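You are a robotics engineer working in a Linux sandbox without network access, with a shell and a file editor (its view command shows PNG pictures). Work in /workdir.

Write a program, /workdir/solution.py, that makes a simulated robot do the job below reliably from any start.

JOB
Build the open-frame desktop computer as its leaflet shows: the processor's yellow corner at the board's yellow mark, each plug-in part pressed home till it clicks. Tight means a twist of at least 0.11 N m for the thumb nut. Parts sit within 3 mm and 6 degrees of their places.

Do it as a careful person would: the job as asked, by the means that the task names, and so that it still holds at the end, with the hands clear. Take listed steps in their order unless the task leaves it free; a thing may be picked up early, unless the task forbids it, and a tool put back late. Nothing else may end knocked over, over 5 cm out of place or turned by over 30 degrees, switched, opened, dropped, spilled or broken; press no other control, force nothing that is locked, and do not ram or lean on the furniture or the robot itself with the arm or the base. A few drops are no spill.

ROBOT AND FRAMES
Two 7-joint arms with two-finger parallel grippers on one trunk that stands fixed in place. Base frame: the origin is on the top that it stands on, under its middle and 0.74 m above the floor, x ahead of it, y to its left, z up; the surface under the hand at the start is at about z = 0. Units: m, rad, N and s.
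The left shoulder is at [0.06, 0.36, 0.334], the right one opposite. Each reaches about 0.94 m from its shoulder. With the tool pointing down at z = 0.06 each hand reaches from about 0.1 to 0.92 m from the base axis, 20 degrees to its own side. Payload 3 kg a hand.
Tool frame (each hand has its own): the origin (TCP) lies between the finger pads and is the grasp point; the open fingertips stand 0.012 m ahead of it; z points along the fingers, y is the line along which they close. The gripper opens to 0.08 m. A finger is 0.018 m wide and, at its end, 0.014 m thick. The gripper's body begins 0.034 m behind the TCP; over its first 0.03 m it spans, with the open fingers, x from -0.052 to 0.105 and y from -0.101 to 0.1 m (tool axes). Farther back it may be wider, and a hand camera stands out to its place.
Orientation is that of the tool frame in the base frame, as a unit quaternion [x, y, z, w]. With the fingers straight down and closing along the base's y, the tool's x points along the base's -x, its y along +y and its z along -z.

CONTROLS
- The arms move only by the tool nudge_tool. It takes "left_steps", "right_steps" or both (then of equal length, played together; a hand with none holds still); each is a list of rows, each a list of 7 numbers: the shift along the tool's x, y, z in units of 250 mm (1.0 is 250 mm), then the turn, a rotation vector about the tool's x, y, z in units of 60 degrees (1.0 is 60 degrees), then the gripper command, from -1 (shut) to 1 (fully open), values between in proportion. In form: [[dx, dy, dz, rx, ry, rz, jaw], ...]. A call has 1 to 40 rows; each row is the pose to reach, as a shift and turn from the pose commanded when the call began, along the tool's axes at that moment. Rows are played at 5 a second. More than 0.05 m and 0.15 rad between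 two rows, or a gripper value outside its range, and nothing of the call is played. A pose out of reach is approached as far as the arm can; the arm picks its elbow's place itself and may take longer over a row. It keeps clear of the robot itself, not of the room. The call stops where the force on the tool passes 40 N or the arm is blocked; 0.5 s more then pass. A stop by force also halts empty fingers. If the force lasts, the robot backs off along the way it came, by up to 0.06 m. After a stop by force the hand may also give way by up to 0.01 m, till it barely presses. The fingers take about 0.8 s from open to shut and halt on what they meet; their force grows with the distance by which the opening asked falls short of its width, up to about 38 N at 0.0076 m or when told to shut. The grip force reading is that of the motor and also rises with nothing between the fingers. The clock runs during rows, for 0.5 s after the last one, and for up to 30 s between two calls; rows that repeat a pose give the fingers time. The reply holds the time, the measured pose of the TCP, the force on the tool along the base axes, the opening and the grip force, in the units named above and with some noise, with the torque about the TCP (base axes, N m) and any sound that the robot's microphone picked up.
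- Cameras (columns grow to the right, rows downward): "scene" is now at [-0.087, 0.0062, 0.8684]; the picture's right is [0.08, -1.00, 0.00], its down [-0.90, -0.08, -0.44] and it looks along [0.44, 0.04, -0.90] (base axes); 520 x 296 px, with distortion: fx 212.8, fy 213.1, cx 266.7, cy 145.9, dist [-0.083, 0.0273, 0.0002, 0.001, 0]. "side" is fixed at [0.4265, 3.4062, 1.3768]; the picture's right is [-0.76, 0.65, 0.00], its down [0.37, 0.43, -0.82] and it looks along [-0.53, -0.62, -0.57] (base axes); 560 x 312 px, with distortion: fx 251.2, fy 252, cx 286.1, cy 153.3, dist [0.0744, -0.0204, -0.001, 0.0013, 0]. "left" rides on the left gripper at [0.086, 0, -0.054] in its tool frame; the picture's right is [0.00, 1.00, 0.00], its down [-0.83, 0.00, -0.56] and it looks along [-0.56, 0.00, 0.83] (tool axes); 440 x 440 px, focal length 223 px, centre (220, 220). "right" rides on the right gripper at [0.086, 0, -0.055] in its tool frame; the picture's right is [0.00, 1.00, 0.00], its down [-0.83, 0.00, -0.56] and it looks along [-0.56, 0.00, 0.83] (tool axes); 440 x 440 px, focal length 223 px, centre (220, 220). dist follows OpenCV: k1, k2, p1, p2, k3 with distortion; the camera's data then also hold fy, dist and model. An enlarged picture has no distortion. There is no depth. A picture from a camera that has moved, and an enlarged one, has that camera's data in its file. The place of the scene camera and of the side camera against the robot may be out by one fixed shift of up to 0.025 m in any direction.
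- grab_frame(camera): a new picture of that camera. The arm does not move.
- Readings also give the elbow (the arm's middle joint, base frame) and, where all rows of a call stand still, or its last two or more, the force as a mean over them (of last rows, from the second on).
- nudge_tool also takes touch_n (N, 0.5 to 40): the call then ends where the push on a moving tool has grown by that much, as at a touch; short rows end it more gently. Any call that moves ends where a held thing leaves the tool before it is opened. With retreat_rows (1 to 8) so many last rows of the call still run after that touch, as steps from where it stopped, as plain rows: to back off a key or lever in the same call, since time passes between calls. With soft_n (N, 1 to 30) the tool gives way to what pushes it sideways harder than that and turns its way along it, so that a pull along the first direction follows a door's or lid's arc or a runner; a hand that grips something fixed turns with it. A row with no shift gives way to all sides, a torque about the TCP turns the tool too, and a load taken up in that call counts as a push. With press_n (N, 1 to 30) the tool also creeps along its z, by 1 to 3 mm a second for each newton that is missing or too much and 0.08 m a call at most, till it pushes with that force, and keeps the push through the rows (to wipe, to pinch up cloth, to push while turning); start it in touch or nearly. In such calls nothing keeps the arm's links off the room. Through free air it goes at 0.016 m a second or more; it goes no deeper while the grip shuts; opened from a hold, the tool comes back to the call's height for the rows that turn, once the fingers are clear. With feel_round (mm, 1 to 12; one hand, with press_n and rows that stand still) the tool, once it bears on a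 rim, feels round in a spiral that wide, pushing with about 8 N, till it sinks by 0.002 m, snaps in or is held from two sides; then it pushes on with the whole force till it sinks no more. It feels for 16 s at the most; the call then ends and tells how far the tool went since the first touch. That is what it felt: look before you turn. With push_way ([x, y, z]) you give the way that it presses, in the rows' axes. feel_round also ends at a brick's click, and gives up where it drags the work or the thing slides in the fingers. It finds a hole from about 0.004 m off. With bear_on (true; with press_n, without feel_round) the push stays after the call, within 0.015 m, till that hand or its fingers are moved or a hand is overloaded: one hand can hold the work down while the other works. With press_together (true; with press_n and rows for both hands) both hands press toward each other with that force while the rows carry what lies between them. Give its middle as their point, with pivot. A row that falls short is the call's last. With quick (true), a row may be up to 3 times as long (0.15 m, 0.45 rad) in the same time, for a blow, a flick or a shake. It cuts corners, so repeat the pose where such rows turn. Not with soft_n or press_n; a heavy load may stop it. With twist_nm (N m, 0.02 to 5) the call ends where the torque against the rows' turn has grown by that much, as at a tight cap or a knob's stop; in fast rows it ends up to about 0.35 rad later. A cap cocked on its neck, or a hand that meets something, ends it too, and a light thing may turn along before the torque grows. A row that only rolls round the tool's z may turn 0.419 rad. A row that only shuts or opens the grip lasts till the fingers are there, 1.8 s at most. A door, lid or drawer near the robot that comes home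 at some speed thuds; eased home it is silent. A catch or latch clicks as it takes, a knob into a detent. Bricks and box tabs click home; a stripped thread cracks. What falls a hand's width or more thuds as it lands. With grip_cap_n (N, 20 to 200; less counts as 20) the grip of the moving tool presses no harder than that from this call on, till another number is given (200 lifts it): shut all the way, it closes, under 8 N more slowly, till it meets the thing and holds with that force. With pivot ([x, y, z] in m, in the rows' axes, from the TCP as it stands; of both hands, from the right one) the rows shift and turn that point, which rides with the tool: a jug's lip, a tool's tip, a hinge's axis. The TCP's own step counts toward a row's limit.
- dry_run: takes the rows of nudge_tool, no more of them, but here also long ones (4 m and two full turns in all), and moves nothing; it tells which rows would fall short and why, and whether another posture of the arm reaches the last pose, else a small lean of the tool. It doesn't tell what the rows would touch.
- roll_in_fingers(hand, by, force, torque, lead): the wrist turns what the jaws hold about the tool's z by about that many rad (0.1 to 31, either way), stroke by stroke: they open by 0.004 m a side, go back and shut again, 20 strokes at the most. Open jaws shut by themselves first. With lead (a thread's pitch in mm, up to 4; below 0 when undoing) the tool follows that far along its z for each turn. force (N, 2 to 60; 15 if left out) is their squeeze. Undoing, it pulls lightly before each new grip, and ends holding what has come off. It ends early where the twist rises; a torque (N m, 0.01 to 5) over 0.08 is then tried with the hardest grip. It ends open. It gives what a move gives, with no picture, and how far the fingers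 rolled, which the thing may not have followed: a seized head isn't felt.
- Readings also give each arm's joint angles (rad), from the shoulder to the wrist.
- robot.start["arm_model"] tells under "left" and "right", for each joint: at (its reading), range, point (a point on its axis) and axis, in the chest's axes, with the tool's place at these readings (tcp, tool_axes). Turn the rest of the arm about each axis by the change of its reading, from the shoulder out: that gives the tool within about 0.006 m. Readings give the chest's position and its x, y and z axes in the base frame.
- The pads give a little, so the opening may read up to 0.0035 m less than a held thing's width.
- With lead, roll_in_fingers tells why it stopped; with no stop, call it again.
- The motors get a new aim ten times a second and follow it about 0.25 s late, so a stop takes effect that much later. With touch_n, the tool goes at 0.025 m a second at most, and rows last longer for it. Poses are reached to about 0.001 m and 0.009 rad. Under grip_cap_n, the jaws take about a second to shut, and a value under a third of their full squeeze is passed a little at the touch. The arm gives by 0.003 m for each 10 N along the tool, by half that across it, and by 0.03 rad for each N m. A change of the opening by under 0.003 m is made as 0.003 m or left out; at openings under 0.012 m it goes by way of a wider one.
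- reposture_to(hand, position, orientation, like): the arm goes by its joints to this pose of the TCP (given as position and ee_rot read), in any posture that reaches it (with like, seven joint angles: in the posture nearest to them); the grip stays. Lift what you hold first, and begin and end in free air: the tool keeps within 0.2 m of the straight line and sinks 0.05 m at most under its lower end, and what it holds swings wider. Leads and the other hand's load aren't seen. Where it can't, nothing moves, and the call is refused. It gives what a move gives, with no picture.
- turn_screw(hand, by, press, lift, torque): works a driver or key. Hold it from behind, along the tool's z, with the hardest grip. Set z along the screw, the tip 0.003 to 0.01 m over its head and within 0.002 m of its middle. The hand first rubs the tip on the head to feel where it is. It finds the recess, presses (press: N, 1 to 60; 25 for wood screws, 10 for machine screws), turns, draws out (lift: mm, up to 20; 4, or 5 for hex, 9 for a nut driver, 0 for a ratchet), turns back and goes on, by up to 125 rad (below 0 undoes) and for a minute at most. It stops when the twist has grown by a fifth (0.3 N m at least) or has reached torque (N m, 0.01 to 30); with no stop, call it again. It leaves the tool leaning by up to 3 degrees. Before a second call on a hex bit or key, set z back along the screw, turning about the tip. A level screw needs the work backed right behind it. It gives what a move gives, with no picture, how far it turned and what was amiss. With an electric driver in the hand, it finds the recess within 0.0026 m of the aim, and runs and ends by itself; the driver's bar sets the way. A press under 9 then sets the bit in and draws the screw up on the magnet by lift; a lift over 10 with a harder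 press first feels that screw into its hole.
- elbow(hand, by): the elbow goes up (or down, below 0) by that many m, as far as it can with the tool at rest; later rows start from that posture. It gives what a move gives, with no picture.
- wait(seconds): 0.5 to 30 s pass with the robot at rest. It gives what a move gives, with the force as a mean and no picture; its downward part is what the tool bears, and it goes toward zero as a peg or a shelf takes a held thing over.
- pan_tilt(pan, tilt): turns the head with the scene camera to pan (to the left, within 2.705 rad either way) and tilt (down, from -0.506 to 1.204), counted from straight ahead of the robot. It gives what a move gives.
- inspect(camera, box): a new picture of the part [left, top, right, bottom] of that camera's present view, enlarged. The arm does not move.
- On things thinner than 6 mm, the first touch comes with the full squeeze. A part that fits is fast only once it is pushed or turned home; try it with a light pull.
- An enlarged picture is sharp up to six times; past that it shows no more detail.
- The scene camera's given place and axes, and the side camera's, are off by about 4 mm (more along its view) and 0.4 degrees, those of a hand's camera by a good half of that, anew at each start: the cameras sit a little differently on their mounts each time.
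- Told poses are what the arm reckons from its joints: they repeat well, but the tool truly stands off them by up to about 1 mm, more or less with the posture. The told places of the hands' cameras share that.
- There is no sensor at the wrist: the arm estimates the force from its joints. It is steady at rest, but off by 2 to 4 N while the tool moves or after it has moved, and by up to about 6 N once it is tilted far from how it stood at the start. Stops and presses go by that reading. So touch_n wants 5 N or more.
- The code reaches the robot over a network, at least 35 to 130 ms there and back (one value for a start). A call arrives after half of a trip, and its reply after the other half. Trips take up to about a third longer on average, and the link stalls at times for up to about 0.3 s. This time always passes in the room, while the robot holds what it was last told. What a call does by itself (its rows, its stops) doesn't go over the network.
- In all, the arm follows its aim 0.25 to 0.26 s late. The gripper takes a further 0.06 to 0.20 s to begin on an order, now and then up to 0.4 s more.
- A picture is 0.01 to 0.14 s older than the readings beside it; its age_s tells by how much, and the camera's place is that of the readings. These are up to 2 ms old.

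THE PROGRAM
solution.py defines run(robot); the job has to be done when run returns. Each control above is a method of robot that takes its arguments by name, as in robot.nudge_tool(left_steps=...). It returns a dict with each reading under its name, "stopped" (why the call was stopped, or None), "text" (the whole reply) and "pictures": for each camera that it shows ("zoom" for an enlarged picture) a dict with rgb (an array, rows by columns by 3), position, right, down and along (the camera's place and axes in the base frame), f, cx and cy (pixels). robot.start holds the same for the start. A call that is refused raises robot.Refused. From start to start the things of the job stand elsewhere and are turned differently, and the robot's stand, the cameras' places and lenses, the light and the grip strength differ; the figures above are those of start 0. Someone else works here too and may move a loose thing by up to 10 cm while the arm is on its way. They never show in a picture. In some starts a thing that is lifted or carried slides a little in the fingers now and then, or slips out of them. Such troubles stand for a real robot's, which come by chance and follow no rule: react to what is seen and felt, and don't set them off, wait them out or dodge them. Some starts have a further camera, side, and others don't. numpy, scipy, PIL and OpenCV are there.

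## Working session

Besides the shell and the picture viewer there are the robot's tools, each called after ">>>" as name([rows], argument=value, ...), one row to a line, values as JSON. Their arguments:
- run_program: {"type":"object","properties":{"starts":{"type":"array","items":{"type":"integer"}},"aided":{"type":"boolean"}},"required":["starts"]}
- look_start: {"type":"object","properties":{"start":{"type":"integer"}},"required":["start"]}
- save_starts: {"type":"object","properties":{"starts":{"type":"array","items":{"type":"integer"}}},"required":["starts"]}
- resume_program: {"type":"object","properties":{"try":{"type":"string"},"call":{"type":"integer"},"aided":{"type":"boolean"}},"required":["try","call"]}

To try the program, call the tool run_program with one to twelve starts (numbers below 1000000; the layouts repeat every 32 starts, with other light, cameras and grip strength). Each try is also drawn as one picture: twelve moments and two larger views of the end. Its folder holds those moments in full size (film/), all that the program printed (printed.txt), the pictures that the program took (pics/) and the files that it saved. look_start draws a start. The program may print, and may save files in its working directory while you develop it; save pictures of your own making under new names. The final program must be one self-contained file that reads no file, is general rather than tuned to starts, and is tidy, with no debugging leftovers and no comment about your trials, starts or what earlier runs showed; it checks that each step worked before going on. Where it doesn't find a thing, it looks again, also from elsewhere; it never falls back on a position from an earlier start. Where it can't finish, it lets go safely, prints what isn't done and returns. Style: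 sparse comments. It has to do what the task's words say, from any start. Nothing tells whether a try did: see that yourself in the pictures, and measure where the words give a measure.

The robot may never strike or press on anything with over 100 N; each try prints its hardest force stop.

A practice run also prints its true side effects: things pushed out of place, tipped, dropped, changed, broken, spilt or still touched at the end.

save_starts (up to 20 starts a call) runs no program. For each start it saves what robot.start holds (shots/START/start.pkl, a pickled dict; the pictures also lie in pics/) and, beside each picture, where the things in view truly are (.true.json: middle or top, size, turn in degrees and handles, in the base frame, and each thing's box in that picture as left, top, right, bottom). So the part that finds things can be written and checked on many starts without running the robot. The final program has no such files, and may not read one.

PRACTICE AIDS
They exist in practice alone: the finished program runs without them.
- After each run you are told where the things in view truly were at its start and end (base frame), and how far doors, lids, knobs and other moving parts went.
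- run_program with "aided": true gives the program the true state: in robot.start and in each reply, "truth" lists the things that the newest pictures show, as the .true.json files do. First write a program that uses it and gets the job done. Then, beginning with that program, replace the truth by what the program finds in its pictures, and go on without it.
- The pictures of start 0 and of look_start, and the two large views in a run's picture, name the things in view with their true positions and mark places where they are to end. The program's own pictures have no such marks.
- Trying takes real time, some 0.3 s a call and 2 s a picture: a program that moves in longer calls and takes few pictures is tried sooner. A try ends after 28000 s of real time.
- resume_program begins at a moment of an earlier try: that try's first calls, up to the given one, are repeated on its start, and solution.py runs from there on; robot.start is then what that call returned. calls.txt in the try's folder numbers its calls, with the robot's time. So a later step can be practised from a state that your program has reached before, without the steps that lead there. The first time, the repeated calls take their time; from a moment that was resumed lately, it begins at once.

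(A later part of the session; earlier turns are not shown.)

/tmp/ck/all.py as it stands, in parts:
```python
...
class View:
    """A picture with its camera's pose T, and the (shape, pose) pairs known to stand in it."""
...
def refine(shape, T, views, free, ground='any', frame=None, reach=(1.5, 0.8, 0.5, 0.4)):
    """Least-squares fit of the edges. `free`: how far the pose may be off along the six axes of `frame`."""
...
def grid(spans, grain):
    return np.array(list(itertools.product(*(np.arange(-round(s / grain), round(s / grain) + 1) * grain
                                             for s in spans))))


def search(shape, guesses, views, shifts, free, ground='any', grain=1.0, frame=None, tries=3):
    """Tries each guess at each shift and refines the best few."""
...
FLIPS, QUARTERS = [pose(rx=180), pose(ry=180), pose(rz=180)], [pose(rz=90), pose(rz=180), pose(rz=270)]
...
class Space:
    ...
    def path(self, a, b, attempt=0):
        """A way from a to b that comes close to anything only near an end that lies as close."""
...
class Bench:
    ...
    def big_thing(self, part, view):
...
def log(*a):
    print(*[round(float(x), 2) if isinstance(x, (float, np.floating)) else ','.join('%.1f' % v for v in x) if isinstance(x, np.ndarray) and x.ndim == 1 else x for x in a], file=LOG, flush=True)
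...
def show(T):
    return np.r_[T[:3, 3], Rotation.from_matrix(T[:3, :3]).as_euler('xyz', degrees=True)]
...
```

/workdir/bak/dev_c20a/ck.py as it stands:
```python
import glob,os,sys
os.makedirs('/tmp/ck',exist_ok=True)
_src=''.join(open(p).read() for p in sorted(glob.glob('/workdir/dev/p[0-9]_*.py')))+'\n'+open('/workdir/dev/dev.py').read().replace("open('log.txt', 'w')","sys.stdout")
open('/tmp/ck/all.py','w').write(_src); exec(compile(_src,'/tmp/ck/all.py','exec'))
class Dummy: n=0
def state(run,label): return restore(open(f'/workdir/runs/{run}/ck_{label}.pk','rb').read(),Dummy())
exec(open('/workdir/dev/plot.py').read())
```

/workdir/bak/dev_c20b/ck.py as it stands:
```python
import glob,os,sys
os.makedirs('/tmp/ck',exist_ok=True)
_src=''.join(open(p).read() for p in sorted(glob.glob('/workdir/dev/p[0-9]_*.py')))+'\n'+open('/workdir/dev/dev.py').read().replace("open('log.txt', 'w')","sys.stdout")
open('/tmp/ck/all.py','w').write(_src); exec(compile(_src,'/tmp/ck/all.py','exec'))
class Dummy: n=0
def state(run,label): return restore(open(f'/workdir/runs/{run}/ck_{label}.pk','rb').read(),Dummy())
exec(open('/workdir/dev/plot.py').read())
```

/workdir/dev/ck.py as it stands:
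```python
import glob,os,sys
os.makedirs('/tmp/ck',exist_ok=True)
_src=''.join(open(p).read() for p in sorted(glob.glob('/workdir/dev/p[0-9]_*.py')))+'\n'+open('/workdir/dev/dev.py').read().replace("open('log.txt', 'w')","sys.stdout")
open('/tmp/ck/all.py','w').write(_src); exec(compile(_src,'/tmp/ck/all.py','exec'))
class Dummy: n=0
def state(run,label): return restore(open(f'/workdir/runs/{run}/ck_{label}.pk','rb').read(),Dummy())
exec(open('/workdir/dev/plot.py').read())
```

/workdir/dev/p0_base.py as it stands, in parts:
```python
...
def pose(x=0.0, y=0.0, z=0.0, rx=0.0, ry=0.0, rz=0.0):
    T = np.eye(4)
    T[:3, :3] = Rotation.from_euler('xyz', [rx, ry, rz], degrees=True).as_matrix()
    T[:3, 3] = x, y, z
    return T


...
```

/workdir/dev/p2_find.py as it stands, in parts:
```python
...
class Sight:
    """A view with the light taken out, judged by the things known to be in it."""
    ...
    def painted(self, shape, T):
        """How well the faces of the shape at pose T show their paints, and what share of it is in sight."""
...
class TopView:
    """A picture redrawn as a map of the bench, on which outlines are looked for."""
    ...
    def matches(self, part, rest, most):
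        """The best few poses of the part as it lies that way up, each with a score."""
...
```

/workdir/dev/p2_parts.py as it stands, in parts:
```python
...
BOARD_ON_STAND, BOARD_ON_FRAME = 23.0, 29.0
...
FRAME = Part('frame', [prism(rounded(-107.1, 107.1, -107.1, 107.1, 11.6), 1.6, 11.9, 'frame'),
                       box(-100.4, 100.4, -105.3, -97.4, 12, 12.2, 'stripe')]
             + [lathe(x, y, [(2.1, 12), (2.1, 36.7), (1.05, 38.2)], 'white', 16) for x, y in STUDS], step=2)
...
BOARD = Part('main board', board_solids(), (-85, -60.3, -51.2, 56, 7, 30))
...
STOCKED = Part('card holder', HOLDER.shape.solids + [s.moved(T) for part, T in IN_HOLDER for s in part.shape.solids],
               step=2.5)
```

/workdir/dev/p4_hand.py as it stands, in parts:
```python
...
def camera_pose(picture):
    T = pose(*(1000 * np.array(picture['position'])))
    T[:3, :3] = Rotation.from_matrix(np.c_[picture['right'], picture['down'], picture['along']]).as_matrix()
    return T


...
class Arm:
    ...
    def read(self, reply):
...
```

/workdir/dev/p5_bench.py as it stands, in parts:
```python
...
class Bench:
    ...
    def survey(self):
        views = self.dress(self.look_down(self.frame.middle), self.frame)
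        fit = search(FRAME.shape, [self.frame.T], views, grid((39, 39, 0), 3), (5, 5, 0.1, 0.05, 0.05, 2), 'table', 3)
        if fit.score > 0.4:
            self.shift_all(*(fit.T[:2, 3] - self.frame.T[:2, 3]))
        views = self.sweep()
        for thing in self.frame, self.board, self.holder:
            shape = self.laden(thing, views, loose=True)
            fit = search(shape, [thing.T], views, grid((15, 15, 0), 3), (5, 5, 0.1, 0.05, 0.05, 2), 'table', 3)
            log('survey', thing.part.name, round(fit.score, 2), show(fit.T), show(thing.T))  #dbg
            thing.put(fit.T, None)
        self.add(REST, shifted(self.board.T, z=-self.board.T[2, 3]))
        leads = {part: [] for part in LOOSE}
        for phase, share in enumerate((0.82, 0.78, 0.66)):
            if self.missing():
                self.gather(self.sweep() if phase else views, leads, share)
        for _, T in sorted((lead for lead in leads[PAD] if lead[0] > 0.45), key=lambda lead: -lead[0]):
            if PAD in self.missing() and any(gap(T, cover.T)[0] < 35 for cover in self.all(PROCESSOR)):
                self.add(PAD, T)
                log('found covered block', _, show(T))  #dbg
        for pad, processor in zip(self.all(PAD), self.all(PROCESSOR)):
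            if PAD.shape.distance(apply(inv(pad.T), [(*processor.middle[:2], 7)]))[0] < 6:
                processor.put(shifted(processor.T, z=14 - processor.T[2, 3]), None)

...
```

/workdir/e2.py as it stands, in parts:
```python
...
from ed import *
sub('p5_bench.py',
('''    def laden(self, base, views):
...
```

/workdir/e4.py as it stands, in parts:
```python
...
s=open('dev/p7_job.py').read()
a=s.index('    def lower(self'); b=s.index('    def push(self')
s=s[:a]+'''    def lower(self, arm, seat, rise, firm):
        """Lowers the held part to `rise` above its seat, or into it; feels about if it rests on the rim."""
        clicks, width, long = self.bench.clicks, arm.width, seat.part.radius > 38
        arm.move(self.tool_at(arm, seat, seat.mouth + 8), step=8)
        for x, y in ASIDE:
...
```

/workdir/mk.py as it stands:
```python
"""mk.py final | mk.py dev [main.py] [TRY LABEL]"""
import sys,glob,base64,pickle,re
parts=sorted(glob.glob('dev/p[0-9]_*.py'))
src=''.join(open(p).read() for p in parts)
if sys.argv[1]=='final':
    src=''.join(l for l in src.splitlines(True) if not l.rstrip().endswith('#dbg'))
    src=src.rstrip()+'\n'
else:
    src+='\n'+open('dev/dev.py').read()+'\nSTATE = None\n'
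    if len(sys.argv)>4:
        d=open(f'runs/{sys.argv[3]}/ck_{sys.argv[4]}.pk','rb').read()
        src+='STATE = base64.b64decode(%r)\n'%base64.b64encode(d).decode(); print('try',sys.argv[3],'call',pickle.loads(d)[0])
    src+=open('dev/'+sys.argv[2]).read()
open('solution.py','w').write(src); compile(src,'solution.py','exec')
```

```bash
cd /workdir; sed -n '/^class View/,/^def /p' dev/p1_fit.py; sed -n '/    def look(/,/    def frame_on/p' dev/p4_hand.py dev/p3_arm.py; sed -n '/    def calibrate(/,/    def /p' dev/p4_hand.py dev/p3_arm.py; grep -n "def camera_pose" -A8 dev/p*.py; nproc
```

```text
class View:
    """A picture with its camera's pose T, and the (shape, pose) pairs known to stand in it."""

    def __init__(self, picture, T, others=()):
        self.rgb = np.ascontiguousarray(picture['rgb'], np.uint8)
        self.f, self.c = picture['f'], np.array([picture['cx'], picture['cy']]) - 0.5
        self.T, self.others, self.moving, self.close = T, list(others), {}, False
        self.size = np.array(self.rgb.shape[1::-1])

    @functools.lru_cache(16)
    def tones(self, blur):
        return features(cv2.GaussianBlur(self.rgb.astype(np.float32), (0, 0), blur))

    def project(self, P):
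        Q = apply(inv(self.T), P)
        return Q[..., :2] / np.maximum(Q[..., 2:], 1.0) * self.f + self.c

    def rays(self, uv):
        xy = (np.asarray(uv, float) - self.c) / self.f
        return unit(np.concatenate([xy, np.ones_like(xy[..., :1])], -1) @ self.T[:3, :3].T)

    def on_level(self, uv, z):
        rays = self.rays(uv)
        return self.T[:3, 3] + rays * ((z - self.T[2, 3]) / np.minimum(rays[..., 2:], -1e-3))

    def inside(self, uv, margin=2.0):
        return ((uv >= margin) & (uv <= self.size - 1 - margin)).all(-1)

    def sample(self, uv, blur=0.8):
        flat = uv.reshape(-1, 2).astype(np.float32)
        grid = np.vstack([flat, np.zeros((256 - len(flat) % 256, 2), np.float32)]).reshape(-1, 256, 2)
        out = cv2.remap(self.tones(blur), grid, None, cv2.INTER_LINEAR, borderMode=cv2.BORDER_REPLICATE)
        return out.reshape(-1, 3)[:len(flat)].reshape(*uv.shape[:-1], 3)

    def cast(self, uv, things):
        rays = self.rays(uv)
        far, paint = np.full(len(rays), np.inf), np.zeros(len(rays), int)
        normal, which = np.zeros((len(rays), 3)), np.full(len(rays), -1)
        for i, (shape, T) in enumerate(things):
            d, p, n = shape.cast(apply(inv(T), self.T[:3, 3]), rays @ T[:3, :3])
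            hit = d < far
            far[hit], paint[hit], normal[hit], which[hit] = d[hit], p[hit], n[hit] @ T[:3, :3].T, i
        return far, paint, normal, which


class Outline:
    """The edges that a shape at pose T shows in a view, with the change of tone expected across each."""

    def __init__(self, shape, T, view, ground='any', most=900):
        s = shape.samples
        sight = apply(inv(T), view.T[:3, 3]) - s[:, :3]
        a, b = (s[:, 6:9] * sight).sum(1) > 0, (s[:, 9:12] * sight).sum(1) > 0
        keep = ((a != b) | (a & b & (s[:, 12] > 0))) & view.inside(view.project(apply(T, s[:, :3])), 4)
        s = s[keep]
        if len(s) > most:
            s = s[np.random.default_rng(0).choice(len(s), most, replace=False)]
        P = apply(T, s[:, :3])
        uv = view.project(P)
        along = view.project(apply(T, s[:, :3] + s[:, 3:6])) - uv
        across = unit(along) @ np.array([[0.0, 1.0], [-1.0, 0.0]])
        far = norm(P - view.T[:3, 3], axis=1)
        aside = np.maximum(0.8, 0.15 * view.f / far)[:, None] * across
        things = [(shape, T)] + view.others
        (d1, p1, n1, w1), (d2, p2, n2, w2) = (view.cast(uv + k * aside, things) for k in (-1, 1))
        slack = 1.0 + 4 * far / view.f
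        own = ((w1 == 0) & (d1 < far + 3 * slack)) | ((w2 == 0) & (d2 < far + 3 * slack))
        seen = own & (view.cast(uv, things)[0] > far - 0.6) & (np.minimum(d1, d2) > far - 3 * slack)
        p1, p2 = (np.where(w < 0, PAINTS.index(ground), p) for p, w in ((p1, w1), (p2, w2)))
        flush = (p1 == p2) & ((n1 * n2).sum(1) > 0.9)
        keep = seen & ~flush & (norm(along, axis=1) > 0.3 * view.f / far)
        change = (TONES[p2] - TONES[p1]) * (KNOWN[p1] & KNOWN[p2])[:, None]
        change[:, 0] *= (PALE[p1] | PALE[p2]) & (np.abs(change[:, 0]) > 0.7)
        self.view, self.points, self.uv, self.across = view, s[keep, :3], uv[keep], across[keep]
        self.change = (unit(change) * (norm(change, axis=1) > 0.3)[:, None])[keep]
        self.glare = ((p2 == GOLD) * 1.0 - (p1 == GOLD))[keep, None]
        self.weight = (s[:, 13] * np.where(p1 == p2, 0.35, 1.0))[keep]
        if view.close and keep.any():
            evened = self.weight / ((self.across @ self.across.T) ** 8 @ self.weight + 6) ** 0.7
            self.weight = evened * self.weight.sum() / evened.sum()
        self.scale = (view.f / far)[keep]
        self.outward = ((w1 == 0) * 1.0 - (w2 == 0))[keep]
        self.samples = s[keep]  #dbg

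    def strength(self, step):
        """How well changes of tone `step` (samples, places, 3) pass for these edges."""
        size = norm(step, axis=-1)
        agree = (step * self.change[:, None]).sum(-1) / (size + 1e-6)
        agree = np.where(self.glare * step[..., 0] > 0.8 * size, np.maximum(agree, 0.3), agree)
        signed = self.change.any(1)[:, None]
        return size * np.where(signed, np.clip(0.45 + agree, 0, 1), 1.0)

    def profile(self, reach, stride):
        k = np.arange(-reach - 1, reach + 2) * stride
        tones = self.view.sample(self.uv[:, None] + k[:, None] * self.across[:, None], round(0.7 * stride, 1))
        return self.strength(tones[:, 2:] - tones[:, :-2])

    def slopes(self, T, axes):
        """Pixels that each edge moves across itself per mm or degree of a twist in the frame `axes`."""
        P = apply(inv(axes) @ T, self.points)
        return np.stack([((self.view.project(apply(axes @ twist(0.05 * e), P)) - self.uv) * self.across).sum(1)
                         for e in np.eye(6)], 1) / 0.05


def soft(strength):
    def look(self, zoom=1.0, at=None):
        middle = np.array([220.0, 220.0])
        if at is not None:
            P = apply(inv(self.T @ MOUNT), at)
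            middle = np.clip(middle + 223 * P[:2] / max(P[2], 1), 220 / zoom, 440 - 220 / zoom)
        frame = np.clip(np.r_[middle - 220 / zoom, middle + 220 / zoom], 0, 440)
        self.read(self.robot.wait(seconds=0.5))
        self.check_hold()
        picture = self.robot.inspect(camera=self.side, box=frame.tolist())['pictures']['zoom']
        view = View(picture, self.T @ self.camera)
        for arm in self, self.other:
            view.moving[arm] = (finger_shape if arm is self else hand_shape)(round(arm.width)), arm.T
            if arm.held:
                view.moving[arm.held] = arm.held.part.shape, arm.held.T
        return view

    def calibrate(self):
        """Finds where the camera truly sits from a picture of the fingers."""
        self.open_to(50)
        found = []
        for lean in 0, -12, 10, -25:
            if self.go(self.home @ pose(ry=lean)):
                shift, score = pad_shift(self.look(2.1, apply(self.T, (4, 0, 2))), self.T, self.width)
                log('calibration', self.side, shift, score)  #dbg
                found += [shift] * int(score > 0.6)
                agreed = [other for other in found if norm(other - shift) < 0.6]
                if len(agreed) > 1:
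                    self.camera = shifted(self.camera, *-np.mean(agreed, 0))
                    return
        raise Trouble(f'the {self.side} camera does not show the fingers well enough')

    def frame_on(self, points, margin):
    def calibrate(self):
        """Finds where the camera truly sits from a picture of the fingers."""
        self.open_to(50)
        found = []
        for lean in 0, -12, 10, -25:
            if self.go(self.home @ pose(ry=lean)):
                shift, score = pad_shift(self.look(2.1, apply(self.T, (4, 0, 2))), self.T, self.width)
                log('calibration', self.side, shift, score)  #dbg
                found += [shift] * int(score > 0.6)
                agreed = [other for other in found if norm(other - shift) < 0.6]
                if len(agreed) > 1:
                    self.camera = shifted(self.camera, *-np.mean(agreed, 0))
                    return
        raise Trouble(f'the {self.side} camera does not show the fingers well enough')

    def frame_on(self, points, margin):
dev/p4_hand.py:38:def camera_pose(picture):
dev/p4_hand.py-39-    T = pose(*(1000 * np.array(picture['position'])))
dev/p4_hand.py-40-    T[:3, :3] = Rotation.from_matrix(np.c_[picture['right'], picture['down'], picture['along']]).as_matrix()
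dev/p4_hand.py-41-    return T
dev/p4_hand.py-42-
dev/p4_hand.py-43-
dev/p4_hand.py-44-def pad_shift(view, tool, opening):
dev/p4_hand.py-45-    """How far the dark finger pads seem to stand off their place, in the tool's axes, and how well they showed."""
dev/p4_hand.py-46-    ends = np.array([(edge + np.outer((1, 1, 0), (0, opening / 2, 0))) * (1, side, 1)
2
```

```bash
cd /workdir; cat > t_turn.py <<'E'
import json,time,sys
exec(open('dev/ck.py').read())
from PIL import Image
def load(run):
    fs=sorted(glob.glob(f'runs/{run}/pics/*_zoom.json'),key=lambda f:int(os.path.basename(f).split('_')[0]))[:24]
    out=[]
    for f in fs:
        d=json.load(open(f)); d['rgb']=np.array(Image.open(f[:-4]+'png').convert('RGB'))
        out.append((os.path.basename(f)[:3],View(d,camera_pose(d))))
    return out
class B(Bench):
    def __init__(s): s.bounds=np.array([(-120.0, -760.0), (760.0, 760.0)])
for run in sys.argv[1:]:
    vs=load(run)
    heads=[i for i,(n,v) in enumerate(vs) if v.T[2,3]>700]
    close=vs[heads[-2]][1]
    sweep=[v for n,v in vs[heads[-1]+2:] if 440<v.T[2,3]<500][:10]
    b=B()
    for part in (STOCKED,)+((FRAME,BOARD) if os.environ.get('ALL') else ()):
        sight=Sight(close)
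        T=TopView(sight,5,b.bounds).matches(part,pose(),1)[0][1]
        T[2,3]=BOARD_ON_STAND if part is BOARD else 0
        fits=[refine(part.shape,T@pose(rz=turn),[close],(8,8,0.1,0.1,0.1,3),'table',reach=(6,4,3,2)) for turn in (0,90,180,270)]
        sc=[f.score+0.5*sight.painted(part.shape,f.T)[0] for f in fits]
        T=fits[int(np.argmax(sc))].T
        t=time.time()
        res=[search(part.shape,[T@pose(rz=a)],sweep,grid((27,27,0),3),(5,5,0.1,0.05,0.05,2),'table',3) for a in (0,90,180,270)]
        print(run,part.name,len(sweep),'head',np.round(sc,2),show(T),'| sweep',[round(r.score,2) for r in res],show(max(res,key=lambda r:r.score).T),round(time.time()-t,1),flush=True)
E
ALL=1 python3 t_turn.py 059_start215 & ALL=1 python3 t_turn.py 059_start216; wait; sed -n 78,100p dev/p2_parts.py; sed -n 138,146p dev/p2_parts.py
```

```text
059_start215 card holder 10 head [0.41 0.29 0.45 0.26] [ 297.47 -446.16    0.      0.      0.     92.5 ] | sweep [np.float64(0.28), np.float64(0.2), np.float64(0.47), np.float64(0.27)] [ 303.43 -434.85   -0.13   -0.03   -0.03  -86.33] 2.6
059_start216 card holder 10 head [0.62 0.47 0.47 0.49] [ 305.45 -389.86   -0.     -0.      0.    -92.88] | sweep [np.float64(0.55), np.float64(0.25), np.float64(0.29), np.float64(0.19)] [ 309.48 -380.92   -0.04    0.02   -0.03  -90.16] 2.7
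059_start215 frame 10 head [0.85 0.52 0.56 0.64] [ 251.44 -170.82    0.01    0.01   -0.   -179.73] | sweep [np.float64(0.45), np.float64(0.37), np.float64(0.4), np.float64(0.4)] [ 255.55 -159.25   -0.08    0.07   -0.03 -179.63] 1.5
059_start216 frame 10 head [1.07 0.81 0.89 0.87] [ 263.8  -126.74    0.     -0.02   -0.02  -79.23] | sweep [np.float64(0.58), np.float64(0.39), np.float64(0.42), np.float64(0.41)] [ 267.63 -117.81   -0.11   -0.02   -0.04  -79.64] 1.5
059_start215 main board 10 head [0.69 0.41 0.28 0.28] [338.21  40.94  23.    -0.    -0.   -87.48] | sweep [np.float64(0.38), np.float64(0.23), np.float64(0.23), np.float64(0.21)] [335.03  53.45  23.05   0.01   0.   -87.45] 3.3
059_start216 main board 10 head [0.62 0.44 0.3  0.29] [308.58 106.36  23.     0.    -0.   -83.1 ] | sweep [np.float64(0.43), np.float64(0.23), np.float64(0.22), np.float64(0.22)] [303.32 117.6   22.91   0.    -0.02 -83.66] 3.5
                            (85, 73, 15.4, 6, 14), (85, 25, 11.4, 7.5, 18), (0, -97.3, 59.5, 3.4, 19.5)]:
        solids.append(block(x, y, a, b, 8, top, 'rack'))
    return solids + socket(35, -12, 8, 10.4, 15.5, 5.2, 'rack', 8) + socket(-20, -85, 47.5, 6.7, 17, 5.4, 'rack', 8)


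LEAFLET = Part('leaflet', [block(0, 148.5, 210, 148.5, -2, 0, 'white').moved(pose(rx=63))], step=6)
MAT = Part('mat', [box(-620, 630, -900, 0, -2, 0, 'table')], step=6)
FOOTING = Part('robot', [
    lathe(0, 0, [(54, 0), (54, 20), (44, 70)], 'frame'), box(-80, 68, -30, 30, 60, 135, 'black')] + [
    solid.moved(pose(60, y)) for y in (-360, 360) for solid in (
        prism([(14, -96), (14, 96), (-140, -74), (-140, 74)], 0, 16, 'white'),
        Solid([(*p, z) for x, r, z in ((0, 74, 0), (0, 74, 30), (0, 57, 140), (-90, 66, 0), (-90, 60, 95))
               for p in circle(x, 0, r)], 'white'),
        lathe(0, 0, [(58, 140), (58, 333)], 'white'))], step=5)
FRAME = Part('frame', [prism(rounded(-107.1, 107.1, -107.1, 107.1, 11.6), 1.6, 11.9, 'frame'),
                       box(-100.4, 100.4, -105.3, -97.4, 12, 12.2, 'stripe')]
             + [lathe(x, y, [(2.1, 12), (2.1, 36.7), (1.05, 38.2)], 'white', 16) for x, y in STUDS], step=2)
STUD = Part('stud', [lathe(0, 0, [(2.1, 0), (2.1, 7.7), (1.05, 9.2)], 'white')], step=0.5)
HOLDER = Part('card holder', holder_solids(), step=2.5)
PAD = Part('processor block', [block(0, 0, 16, 26, 0, 14, 'white', bevel=0.6)], (-16, 16, -26, 26, 0, 14), rivals=FLIPS)
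REST = Part('board rest', [block(0, 0, 60, 60, 0, 20, 'white', weight=0.01)])
BOARD = Part('main board', board_solids(), (-85, -60.3, -51.2, 56, 7, 30))
SPACER = Part('spacer', ring(6, 14, 'gold'), (-6, 6, -6, 6, 0, 14), 0, step=0.7)
            (-54, 90, -17, 1.8, 9, 66), 1, ON_Y[:1])

DRAB = CARD, SINK, BUTTON, PAD  # their colours tell little
IN_HOLDER = [(MEMORY, pose(-88, 35, 9)), (MEMORY, pose(-50, 35, 9)), (POWER, pose(-5, 60, 9)),
             (STICK, pose(85, 25, 9)), (WIRELESS, pose(85, 73, 9))]
STOCKED = Part('card holder', HOLDER.shape.solids + [s.moved(T) for part, T in IN_HOLDER for s in part.shape.solids],
               step=2.5)
```

```bash
cd /workdir; python3 - <<'E'
import sys
sys.path.insert(0,'dev'); from ed import *
sub('p5_bench.py',("""            fit = search(shape, [thing.T], views, grid((15, 15, 0), 3), (5, 5, 0.1, 0.05, 0.05, 2), 'table', 3)
            log('survey',""","""            fits = [search(shape, [thing.T @ turn], views, grid((15, 15, 0), 3), (5, 5, 0.1, 0.05, 0.05, 2), 'table', 3)
                    for turn in [pose(), *QUARTERS]]
            fit = max(fits, key=lambda option: option.score + 0.06 * (option is fits[0]))
            log('survey',"""))
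E
R=($(ls runs | grep -E '^05[5-9]_start' | tail -30)); echo ${#R[@]}; (ALL=1 timeout 170 python3 t_turn.py ${R[@]:0:15} > /tmp/t1.txt 2>&1 & ALL=1 timeout 170 python3 t_turn.py ${R[@]:15} > /tmp/t2.txt 2>&1; wait); cat /tmp/t1.txt /tmp/t2.txt | sed 's/np.float64//g; s/[()]//g' | awk -F'|' '{split($1,a,"]"); split($2,b,"]"); print a[1]"] " b[1]"]"}' | sort -k2,2 -s
```

```text
30
  File "/workdir/t_turn.py", line 16, in <module>] ]
    close=vs[heads[-2] ]
             ~~~~~^^^^] ]
055_start19 card holder 10 head [1.05 0.53 0.56 0.59]  sweep [0.56, 0.21, 0.28, 0.22]
055_start20 card holder 10 head [0.43 0.33 0.34 0.39]  sweep [0.18, 0.14, 0.13, 0.13]
055_start21 card holder 10 head [1.1  0.57 0.59 0.61]  sweep [0.42, 0.25, 0.28, 0.27]
055_start22 card holder 10 head [1.07 0.58 0.59 0.58]  sweep [0.43, 0.26, 0.25, 0.26]
055_start23 card holder 10 head [0.39 0.28 0.38 0.24]  sweep [0.28, 0.13, 0.13, 0.14]
056_start24 card holder 10 head [0.93 0.45 0.51 0.5 ]  sweep [0.51, 0.24, 0.29, 0.21]
056_start25 card holder 10 head [1.16 0.62 0.65 0.64]  sweep [0.57, 0.24, 0.31, 0.23]
056_start26 card holder 10 head [0.91 0.51 0.52 0.55]  sweep [0.56, 0.21, 0.28, 0.28]
056_start27 card holder 10 head [1.16 0.6  0.63 0.64]  sweep [0.65, 0.2, 0.34, 0.3]
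056_start28 card holder 10 head [1.19 0.57 0.68 0.62]  sweep [0.5, 0.25, 0.3, 0.27]
056_start29 card holder 10 head [0.54 0.3  0.41 0.29]  sweep [0.58, 0.27, 0.33, 0.21]
056_start30 card holder 10 head [1.06 0.52 0.57 0.64]  sweep [0.47, 0.28, 0.31, 0.31]
056_start31 card holder 10 head [1.14 0.58 0.62 0.66]  sweep [0.42, 0.29, 0.25, 0.18]
058_start34 card holder 10 head [1.03 0.52 0.52 0.56]  sweep [0.51, 0.24, 0.26, 0.28]
058_start39 card holder 10 head [0.82 0.35 0.51 0.36]  sweep [0.56, 0.22, 0.3, 0.25]
058_start44 card holder 10 head [1.03 0.42 0.62 0.44]  sweep [0.64, 0.3, 0.31, 0.26]
058_start50 card holder 10 head [1.12 0.52 0.61 0.57]  sweep [0.42, 0.27, 0.28, 0.2]
058_start55 card holder 10 head [0.4  0.25 0.28 0.27]  sweep [0.2, 0.12, 0.12, 0.12]
058_start56 card holder 10 head [0.89 0.36 0.48 0.39]  sweep [0.62, 0.25, 0.33, 0.25]
058_start58 card holder 10 head [1.05 0.49 0.52 0.53]  sweep [0.57, 0.28, 0.3, 0.31]
059_start194 card holder 10 head [1.03 0.5  0.54 0.53]  sweep [0.54, 0.23, 0.27, 0.24]
059_start195 card holder 10 head [1.09 0.58 0.63 0.63]  sweep [0.62, 0.28, 0.32, 0.27]
059_start199 card holder 10 head [0.45 0.33 0.33 0.27]  sweep [0.36, 0.12, 0.14, 0.15]
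059_start204 card holder 10 head [1.03 0.56 0.63 0.62]  sweep [0.59, 0.24, 0.32, 0.23]
059_start206 card holder 10 head [1.1  0.6  0.61 0.66]  sweep [0.44, 0.24, 0.24, 0.29]
059_start210 card holder 10 head [1.2  0.53 0.61 0.58]  sweep [0.45, 0.25, 0.26, 0.22]
059_start215 card holder 10 head [0.41 0.29 0.45 0.26]  sweep [0.28, 0.2, 0.47, 0.27]
059_start216 card holder 10 head [0.62 0.47 0.47 0.49]  sweep [0.55, 0.25, 0.29, 0.19]
055_start19 frame 10 head [1.12 0.9  0.91 0.9 ]  sweep [0.49, 0.39, 0.42, 0.43]
055_start20 frame 10 head [0.94 0.59 0.67 0.62]  sweep [0.54, 0.43, 0.41, 0.43]
055_start21 frame 10 head [1.11 0.8  0.88 0.89]  sweep [0.49, 0.37, 0.32, 0.34]
055_start22 frame 10 head [1.16 0.84 0.95 0.87]  sweep [0.57, 0.44, 0.45, 0.44]
055_start23 frame 10 head [0.86 0.56 0.57 0.65]  sweep [0.48, 0.34, 0.35, 0.43]
056_start24 frame 10 head [1.21 0.9  0.94 0.94]  sweep [0.44, 0.45, 0.42, 0.37]
056_start25 frame 10 head [1.13 0.87 0.92 0.98]  sweep [0.49, 0.42, 0.4, 0.42]
056_start26 frame 10 head [1.01 0.69 0.8  0.68]  sweep [0.52, 0.36, 0.41, 0.36]
056_start27 frame 10 head [1.01 0.8  0.79 0.65]  sweep [0.54, 0.44, 0.45, 0.47]
056_start28 frame 10 head [1.12 0.86 0.95 0.89]  sweep [0.43, 0.36, 0.36, 0.38]
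056_start29 frame 10 head [1.05 0.76 0.79 0.8 ]  sweep [0.42, 0.42, 0.43, 0.42]
056_start30 frame 10 head [1.09 0.84 0.91 0.82]  sweep [0.47, 0.45, 0.43, 0.43]
056_start31 frame 10 head [1.13 0.93 1.   0.96]  sweep [0.53, 0.44, 0.45, 0.43]
058_start34 frame 10 head [0.85 0.61 0.56 0.62]  sweep [0.48, 0.39, 0.36, 0.37]
058_start39 frame 10 head [1.04 0.9  0.92 0.81]  sweep [0.57, 0.47, 0.44, 0.46]
058_start44 frame 10 head [1.03 0.71 0.86 0.72]  sweep [0.64, 0.41, 0.45, 0.39]
058_start50 frame 10 head [1.08 0.85 0.78 0.75]  sweep [0.45, 0.4, 0.39, 0.38]
058_start55 frame 10 head [0.79 0.46 0.48 0.56]  sweep [0.42, 0.31, 0.37, 0.39]
058_start56 frame 10 head [1.14 0.89 0.93 0.91]  sweep [0.51, 0.47, 0.45, 0.39]
058_start58 frame 10 head [1.01 0.58 0.67 0.58]  sweep [0.6, 0.38, 0.45, 0.43]
059_start194 frame 10 head [1.   0.75 0.69 0.76]  sweep [0.43, 0.3, 0.32, 0.32]
059_start195 frame 10 head [1.14 0.9  0.95 0.91]  sweep [0.61, 0.49, 0.46, 0.43]
059_start199 frame 10 head [0.92 0.76 0.85 0.69]  sweep [0.55, 0.43, 0.36, 0.41]
059_start204 frame 10 head [1.07 0.75 0.82 0.77]  sweep [0.5, 0.38, 0.39, 0.36]
059_start206 frame 10 head [1.13 0.9  0.97 0.94]  sweep [0.52, 0.33, 0.4, 0.35]
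059_start210 frame 10 head [1.03 0.81 0.73 0.72]  sweep [0.4, 0.35, 0.32, 0.35]
059_start215 frame 10 head [0.85 0.52 0.56 0.64]  sweep [0.45, 0.37, 0.4, 0.4]
059_start216 frame 10 head [1.07 0.81 0.89 0.87]  sweep [0.58, 0.39, 0.42, 0.41]
IndexError: list index out of range] ]
055_start19 main board 10 head [0.65 0.4  0.3  0.33]  sweep [0.33, 0.2, 0.2, 0.2]
055_start20 main board 10 head [0.76 0.42 0.3  0.33]  sweep [0.42, 0.26, 0.24, 0.22]
055_start21 main board 10 head [0.71 0.36 0.3  0.33]  sweep [0.43, 0.25, 0.23, 0.23]
055_start22 main board 10 head [0.56 0.37 0.31 0.36]  sweep [0.5, 0.28, 0.28, 0.28]
055_start23 main board 10 head [0.81 0.42 0.37 0.42]  sweep [0.35, 0.2, 0.23, 0.23]
056_start24 main board 10 head [0.7  0.45 0.33 0.36]  sweep [0.37, 0.2, 0.2, 0.18]
056_start25 main board 10 head [0.78 0.36 0.35 0.43]  sweep [0.29, 0.19, 0.2, 0.17]
056_start26 main board 10 head [0.52 0.42 0.34 0.35]  sweep [0.44, 0.23, 0.23, 0.25]
056_start27 main board 10 head [0.69 0.42 0.29 0.34]  sweep [0.38, 0.23, 0.22, 0.2]
056_start28 main board 10 head [0.68 0.41 0.29 0.37]  sweep [0.4, 0.25, 0.25, 0.26]
056_start29 main board 10 head [0.67 0.4  0.27 0.27]  sweep [0.4, 0.22, 0.25, 0.23]
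056_start30 main board 10 head [0.69 0.43 0.27 0.31]  sweep [0.47, 0.26, 0.25, 0.26]
056_start31 main board 10 head [0.68 0.35 0.29 0.4 ]  sweep [0.35, 0.26, 0.25, 0.26]
058_start34 main board 10 head [0.63 0.39 0.35 0.34]  sweep [0.38, 0.22, 0.19, 0.22]
058_start39 main board 10 head [0.6  0.39 0.33 0.31]  sweep [0.43, 0.24, 0.21, 0.2]
058_start44 main board 10 head [0.9  0.46 0.37 0.43]  sweep [0.43, 0.21, 0.23, 0.24]
058_start50 main board 10 head [0.65 0.34 0.32 0.33]  sweep [0.49, 0.32, 0.32, 0.22]
058_start55 main board 10 head [0.71 0.42 0.28 0.34]  sweep [0.4, 0.25, 0.24, 0.23]
058_start56 main board 10 head [0.68 0.43 0.3  0.33]  sweep [0.42, 0.24, 0.21, 0.22]
058_start58 main board 10 head [0.52 0.37 0.29 0.31]  sweep [0.4, 0.27, 0.27, 0.28]
059_start194 main board 10 head [0.58 0.41 0.33 0.33]  sweep [0.4, 0.22, 0.21, 0.22]
059_start195 main board 10 head [0.72 0.41 0.36 0.43]  sweep [0.3, 0.17, 0.19, 0.18]
059_start199 main board 10 head [0.65 0.39 0.36 0.34]  sweep [0.32, 0.22, 0.19, 0.2]
059_start204 main board 10 head [0.63 0.43 0.33 0.39]  sweep [0.51, 0.19, 0.24, 0.24]
059_start206 main board 10 head [0.57 0.39 0.32 0.34]  sweep [0.42, 0.26, 0.24, 0.26]
059_start210 main board 10 head [0.65 0.37 0.3  0.31]  sweep [0.5, 0.29, 0.3, 0.21]
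059_start215 main board 10 head [0.69 0.41 0.28 0.28]  sweep [0.38, 0.23, 0.23, 0.21]
059_start216 main board 10 head [0.62 0.44 0.3  0.29]  sweep [0.43, 0.23, 0.22, 0.22]
Traceback most recent call last:] ]
```

```bash
cd /workdir; sed -n '/^class Sight/,/^class TopView/p' dev/p2_find.py; sed -n '/^def off_colour/,/^def /p' dev/p*.py | head -24; grep "card holder" /tmp/t1.txt /tmp/t2.txt | grep "start20 \|start55 \|start23 \|start199 " | sed 's/np.float64//g'; grep -i "holder" runs/055_start20/*.txt runs/058_start55/*.txt | head
```

```text
class Sight:
    """A view with the light taken out, judged by the things known to be in it."""

    def __init__(self, view):
        self.view = view
        u, v = np.meshgrid(*(np.arange(2, n, 5.0) for n in view.size))
        uv = np.stack([u, v], -1)
        far, paint, _, which = view.cast(uv.reshape(-1, 2), view.others)
        self.far, self.under = far.reshape(u.shape), np.where(which < 0, TABLE, paint).reshape(u.shape)
        light = view.sample(uv, 1.5) - TONES[self.under]
        self.light = np.stack([median_filter(light[..., k], 27, mode='mirror') for k in range(3)], -1)
        cast = np.median(light[..., 1:], (0, 1))
        self.light[..., 1:] = self.light[..., 1:].clip(cast - 0.15, cast + 0.15)
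        rough = cv2.GaussianBlur(np.abs(view.tones(0.6)[..., 0] - view.tones(2.0)[..., 0]), (0, 0), 2.0)[2::5, 2::5]
        self.rough = (rough + 1e-3) / (percentile_filter(rough, 20, 27, mode='mirror') + 2e-3)

    def cell(self, uv):
        j, i = np.moveaxis(np.clip(np.round((uv - 2) / 5).astype(int), 0, np.array(self.under.shape[::-1]) - 1), -1, 0)
        return i, j

    def at(self, uv):
        i, j = self.cell(uv)
        return np.concatenate([self.view.sample(uv) - self.light[i, j], self.rough[i, j, None]], -1), self.under[i, j]

    def painted(self, shape, T):
        """How well the faces of the shape at pose T show their paints, and what share of it is in sight."""
        corners = self.view.project(apply(T, shape.points))
        uv = np.random.default_rng(0).uniform(corners.min(0), corners.max(0), (900, 2))
        whole = (self.view.cast(uv, [(shape, T)])[3] == 0).sum()
        uv = uv[self.view.inside(uv)]
        _, paint, normal, which = self.view.cast(uv, [(shape, T)] + self.view.others)
        tones, under = self.at(uv)
        weight = (which == 0) * (0.3 + np.maximum(normal[:, 2], 0))
        total, count = 0.0, 1e-6
        for p in np.unique(paint[(which == 0) & TELLING[paint]]):
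            w = weight * (paint == p)
            total += w @ likeness(tones, p, under) / np.sqrt(w.sum())
            count += np.sqrt(w.sum())
        return total / count, (which == 0).sum() / (whole + 1)


class TopView:
def off_colour(shape, T, views):
    """How far the hues on the shape's faces are from their paints."""
    errors = []
    for view in views:
        corners = view.project(apply(T, shape.points))
        uv = np.random.default_rng(0).uniform(corners.min(0), corners.max(0), (2500, 2))
        uv = uv[view.inside(uv)]
        _, paint, _, which = view.cast(uv, [(shape, T)] + view.others)
        for p in np.unique(paint[(which == 0) & KNOWN[paint]]):
            seen = uv[(which == 0) & (paint == p)]
            if len(seen) > 10:
                errors.append(norm(np.median(view.sample(seen), 0)[1:] - TONES[p, 1:]))
    return np.mean(errors or [1.0])


def grid(spans, grain):
/tmp/t1.txt:055_start20 card holder 10 head [0.43 0.33 0.34 0.39] [ 252.29 -410.34    0.     -0.     -0.    -93.03] | sweep [(0.18), (0.14), (0.13), (0.13)] [ 246.95 -398.41    0.01    0.      0.01  -93.36] 2.1
/tmp/t1.txt:055_start23 card holder 10 head [0.39 0.28 0.38 0.24] [ 291.22 -434.14   -0.      0.01    0.    -92.25] | sweep [(0.28), (0.13), (0.13), (0.14)] [ 303.59 -428.69    0.      0.01    0.01  -89.12] 2.1
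/tmp/t2.txt:058_start55 card holder 10 head [0.4  0.25 0.28 0.27] [ 307.77 -435.45   -0.     -0.      0.    -92.6 ] | sweep [(0.2), (0.12), (0.12), (0.12)] [ 297.03 -425.76    0.01    0.      0.01  -91.07] 2.1
/tmp/t2.txt:059_start199 card holder 10 head [0.45 0.33 0.33 0.27] [ 313.88 -370.87    0.      0.     -0.    -95.51] | sweep [(0.36), (0.12), (0.14), (0.15)] [ 315.15 -374.57    0.01   -0.01   -0.    -91.6 ] 2.3
runs/058_start55/log.txt:overview [('frame', np.float64(0.79), array([ 258.31, -157.27,    0.  ,    0.03,   -0.02, -179.14])), ('main board', np.float64(0.71), array([341.75,  55.37,  23.  ,   0.  ,   0.  , -87.29])), ('card holder', np.float64(0.4), array([ 307.77, -435.45,   -0.  ,   -0.  ,    0.  ,  -92.6 ]))] 0.75 588.2,-148.5,-1.3,-0.4,-0.5,-90.2
runs/058_start55/log.txt:survey card holder 0.23 296.6,-425.7,0.0,0.0,0.0,-91.5 306.6,-435.9,-0.0,-0.0,0.0,-92.6
```

```bash
cd /workdir; cat > t_turn2.py <<'E'
import json,time,sys
src=open('t_turn.py').read().split('for run in')[0]
exec(src)
rows=[]
for run in sys.argv[1:]:
    vs=load(run)
    heads=[i for i,(n,v) in enumerate(vs) if v.T[2,3]>700]
    sweep=[v for n,v in vs[heads[-1]+2:] if 440<v.T[2,3]<500][:10]
    ims=[cv2.resize(np.uint8(255*(v.rgb[...,::-1]/255.)**0.7),(300,300)) for v in [vs[heads[-2]][1]]+sweep[-5:]]
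    rows.append(np.hstack(ims))
cv2.imwrite('/tmp/a.png',np.vstack(rows))
E
python3 t_turn2.py 055_start20 058_start55 055_start23
```

```text
(no output)
```

View /tmp/a.png

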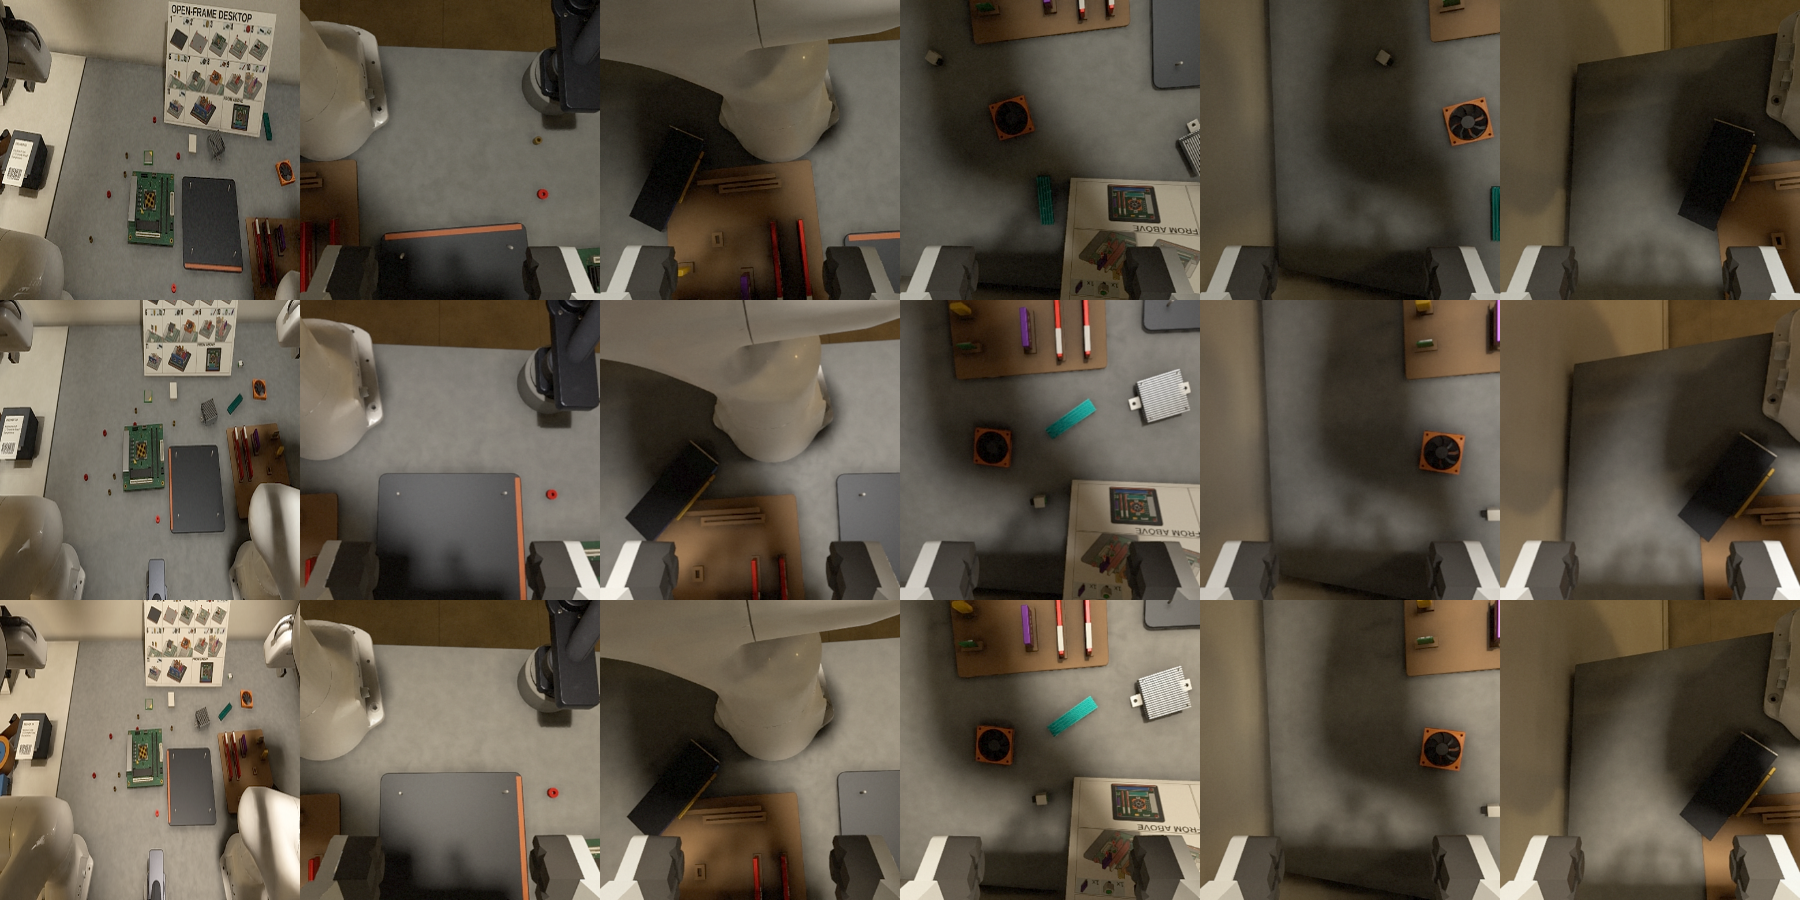

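```bash
cd /workdir; cat > t_turn3.py <<'E'
import json,time,sys
exec(open('t_turn.py').read().split('for run in')[0])
for run in sys.argv[1:]:
    vs=load(run)
    heads=[i for i,(n,v) in enumerate(vs) if v.T[2,3]>700]
    if len(heads)<2: continue
    close=vs[heads[-2]][1]
    sweep=[v for n,v in vs[heads[-1]+2:] if 440<v.T[2,3]<500][:10]
    b=B(); part=STOCKED
    s,T=b.big_thing(part,close)
    t=time.time()
    res=[search(part.shape,[T@pose(rz=q+a) for a in range(-12,13,3)],sweep,grid((30,30,0),3),(5,5,0.1,0.05,0.05,2),'table',3) for q in (0,90,180,270)]
    print(run,round(s,2),show(T)[[0,1,5]],'|',[round(float(r.score),2) for r in res],show(max(res,key=lambda r:r.score).T)[[0,1,5]],round(time.time()-t,1),flush=True)
E
python3 t_turn3.py 055_start20 058_start55 055_start23 059_start199 056_start29 056_start31 055_start21 058_start50 059_start206 > /tmp/t1.txt 2>&1 & python3 t_turn3.py 059_start215 059_start216 056_start24 056_start30 055_start22 059_start210 058_start39 058_start34 059_start194 > /tmp/t2.txt 2>&1; wait; cat /tmp/t1.txt /tmp/t2.txt
```

```text
055_start20 0.43 [ 252.29 -410.34  -93.03] | [0.58, 0.25, 0.33, 0.26] [ 257.   -412.86  -84.44] 3.7
058_start55 0.4 [ 307.77 -435.45  -92.6 ] | [0.52, 0.26, 0.3, 0.18] [ 304.78 -431.77  -86.76] 4.0
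055_start23 0.39 [ 291.22 -434.14  -92.25] | [0.58, 0.26, 0.33, 0.19] [ 303.75 -431.58  -86.81] 3.9
059_start199 0.45 [ 313.88 -370.87  -95.51] | [0.61, 0.18, 0.32, 0.24] [ 313.38 -374.32  -90.34] 4.0
056_start29 0.54 [ 284.58 -412.41  -97.04] | [0.58, 0.27, 0.33, 0.23] [ 276.71 -422.63  -95.23] 3.9
056_start31 1.14 [ 322.3  -284.83  -91.74] | [0.36, 0.24, 0.23, 0.18] [ 319.68 -274.84  -92.49] 4.1
055_start21 1.1 [ 377.52 -433.56  -92.18] | [0.42, 0.25, 0.28, 0.27] [ 372.22 -443.45  -92.  ] 4.1
058_start50 1.12 [ 258.54 -233.38  -97.61] | [0.42, 0.26, 0.28, 0.2] [ 251.55 -221.59  -97.72] 4.2
059_start206 1.1 [ 371.02 -229.4   -93.37] | [0.44, 0.24, 0.23, 0.29] [ 386.41 -224.79  -92.63] 4.3
059_start215 0.45 [ 297.47 -446.16   92.5 ] | [0.28, 0.2, 0.47, 0.27] [ 303.42 -434.85  -86.32] 3.9
059_start216 0.62 [ 305.45 -389.86  -92.88] | [0.55, 0.25, 0.29, 0.24] [ 309.48 -380.92  -90.16] 4.0
056_start24 0.93 [ 307.29 -385.53  -90.15] | [0.5, 0.23, 0.3, 0.21] [ 312.55 -381.66  -89.86] 3.9
056_start30 1.06 [ 330.02 -344.38  -92.96] | [0.47, 0.28, 0.31, 0.31] [ 329.76 -332.58  -92.41] 3.8
055_start22 1.07 [ 299.   -256.13  -90.17] | [0.43, 0.26, 0.25, 0.26] [ 313.25 -280.8   -89.7 ] 4.1
059_start210 1.2 [ 244.53 -209.69  -97.83] | [0.45, 0.25, 0.24, 0.22] [ 251.51 -226.85  -97.62] 4.2
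058_start39 0.82 [ 297.17 -367.83  -91.35] | [0.56, 0.23, 0.3, 0.25] [ 309.42 -381.47  -89.88] 4.2
058_start34 1.03 [ 370.49 -347.51  -95.15] | [0.52, 0.23, 0.26, 0.28] [ 364.3  -356.97  -95.28] 3.8
059_start194 1.03 [ 367.17 -368.25  -95.34] | [0.54, 0.23, 0.27, 0.25] [ 365.71 -358.01  -95.35] 3.7
```

```bash
cd /workdir; python3 - <<'E'
import sys
sys.path.insert(0,'dev'); from ed import *
sub('p5_bench.py',("""            fits = [search(shape, [thing.T @ turn], views, grid((15, 15, 0), 3), (5, 5, 0.1, 0.05, 0.05, 2), 'table', 3)
                    for turn in [pose(), *QUARTERS]]
            fit = max(fits, key=lambda option: option.score + 0.06 * (option is fits[0]))
            log('survey',""","""            guesses, reach = [[thing.T]], 15
            if thing is self.holder:  # an arm may have hidden much of it from the head camera
                guesses = [[thing.T @ pose(rz=turn + a) for a in range(-12, 13, 3)] for turn in (0, 90, 180, 270)]
                reach = 36
            fit = max((search(shape, poses, views, grid((reach, reach, 0), 3), (5, 5, 0.1, 0.05, 0.05, 2), 'table', 3)
                       for poses in guesses), key=lambda option: option.score)
            log('survey',"""))
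E
python3 mk.py final; python3 unused.py | grep -v 'unused local'; awk 'length>120' solution.py; diff solution.py bak/final_c20b.py; python3 -c "import solution"; cp solution.py bak/final_c21a.py; cp -r dev bak/dev_c21a
```

```text
unused global run
1553,1558c1553
<             guesses, reach = [[thing.T]], 15
<             if thing is self.holder:  # an arm may have hidden much of it from the head camera
<                 guesses = [[thing.T @ pose(rz=turn + a) for a in range(-12, 13, 3)] for turn in (0, 90, 180, 270)]
<                 reach = 36
<             fit = max((search(shape, poses, views, grid((reach, reach, 0), 3), (5, 5, 0.1, 0.05, 0.05, 2), 'table', 3)
<                        for poses in guesses), key=lambda option: option.score)
---
>             fit = search(shape, [thing.T], views, grid((15, 15, 0), 3), (5, 5, 0.1, 0.05, 0.05, 2), 'table', 3)
```

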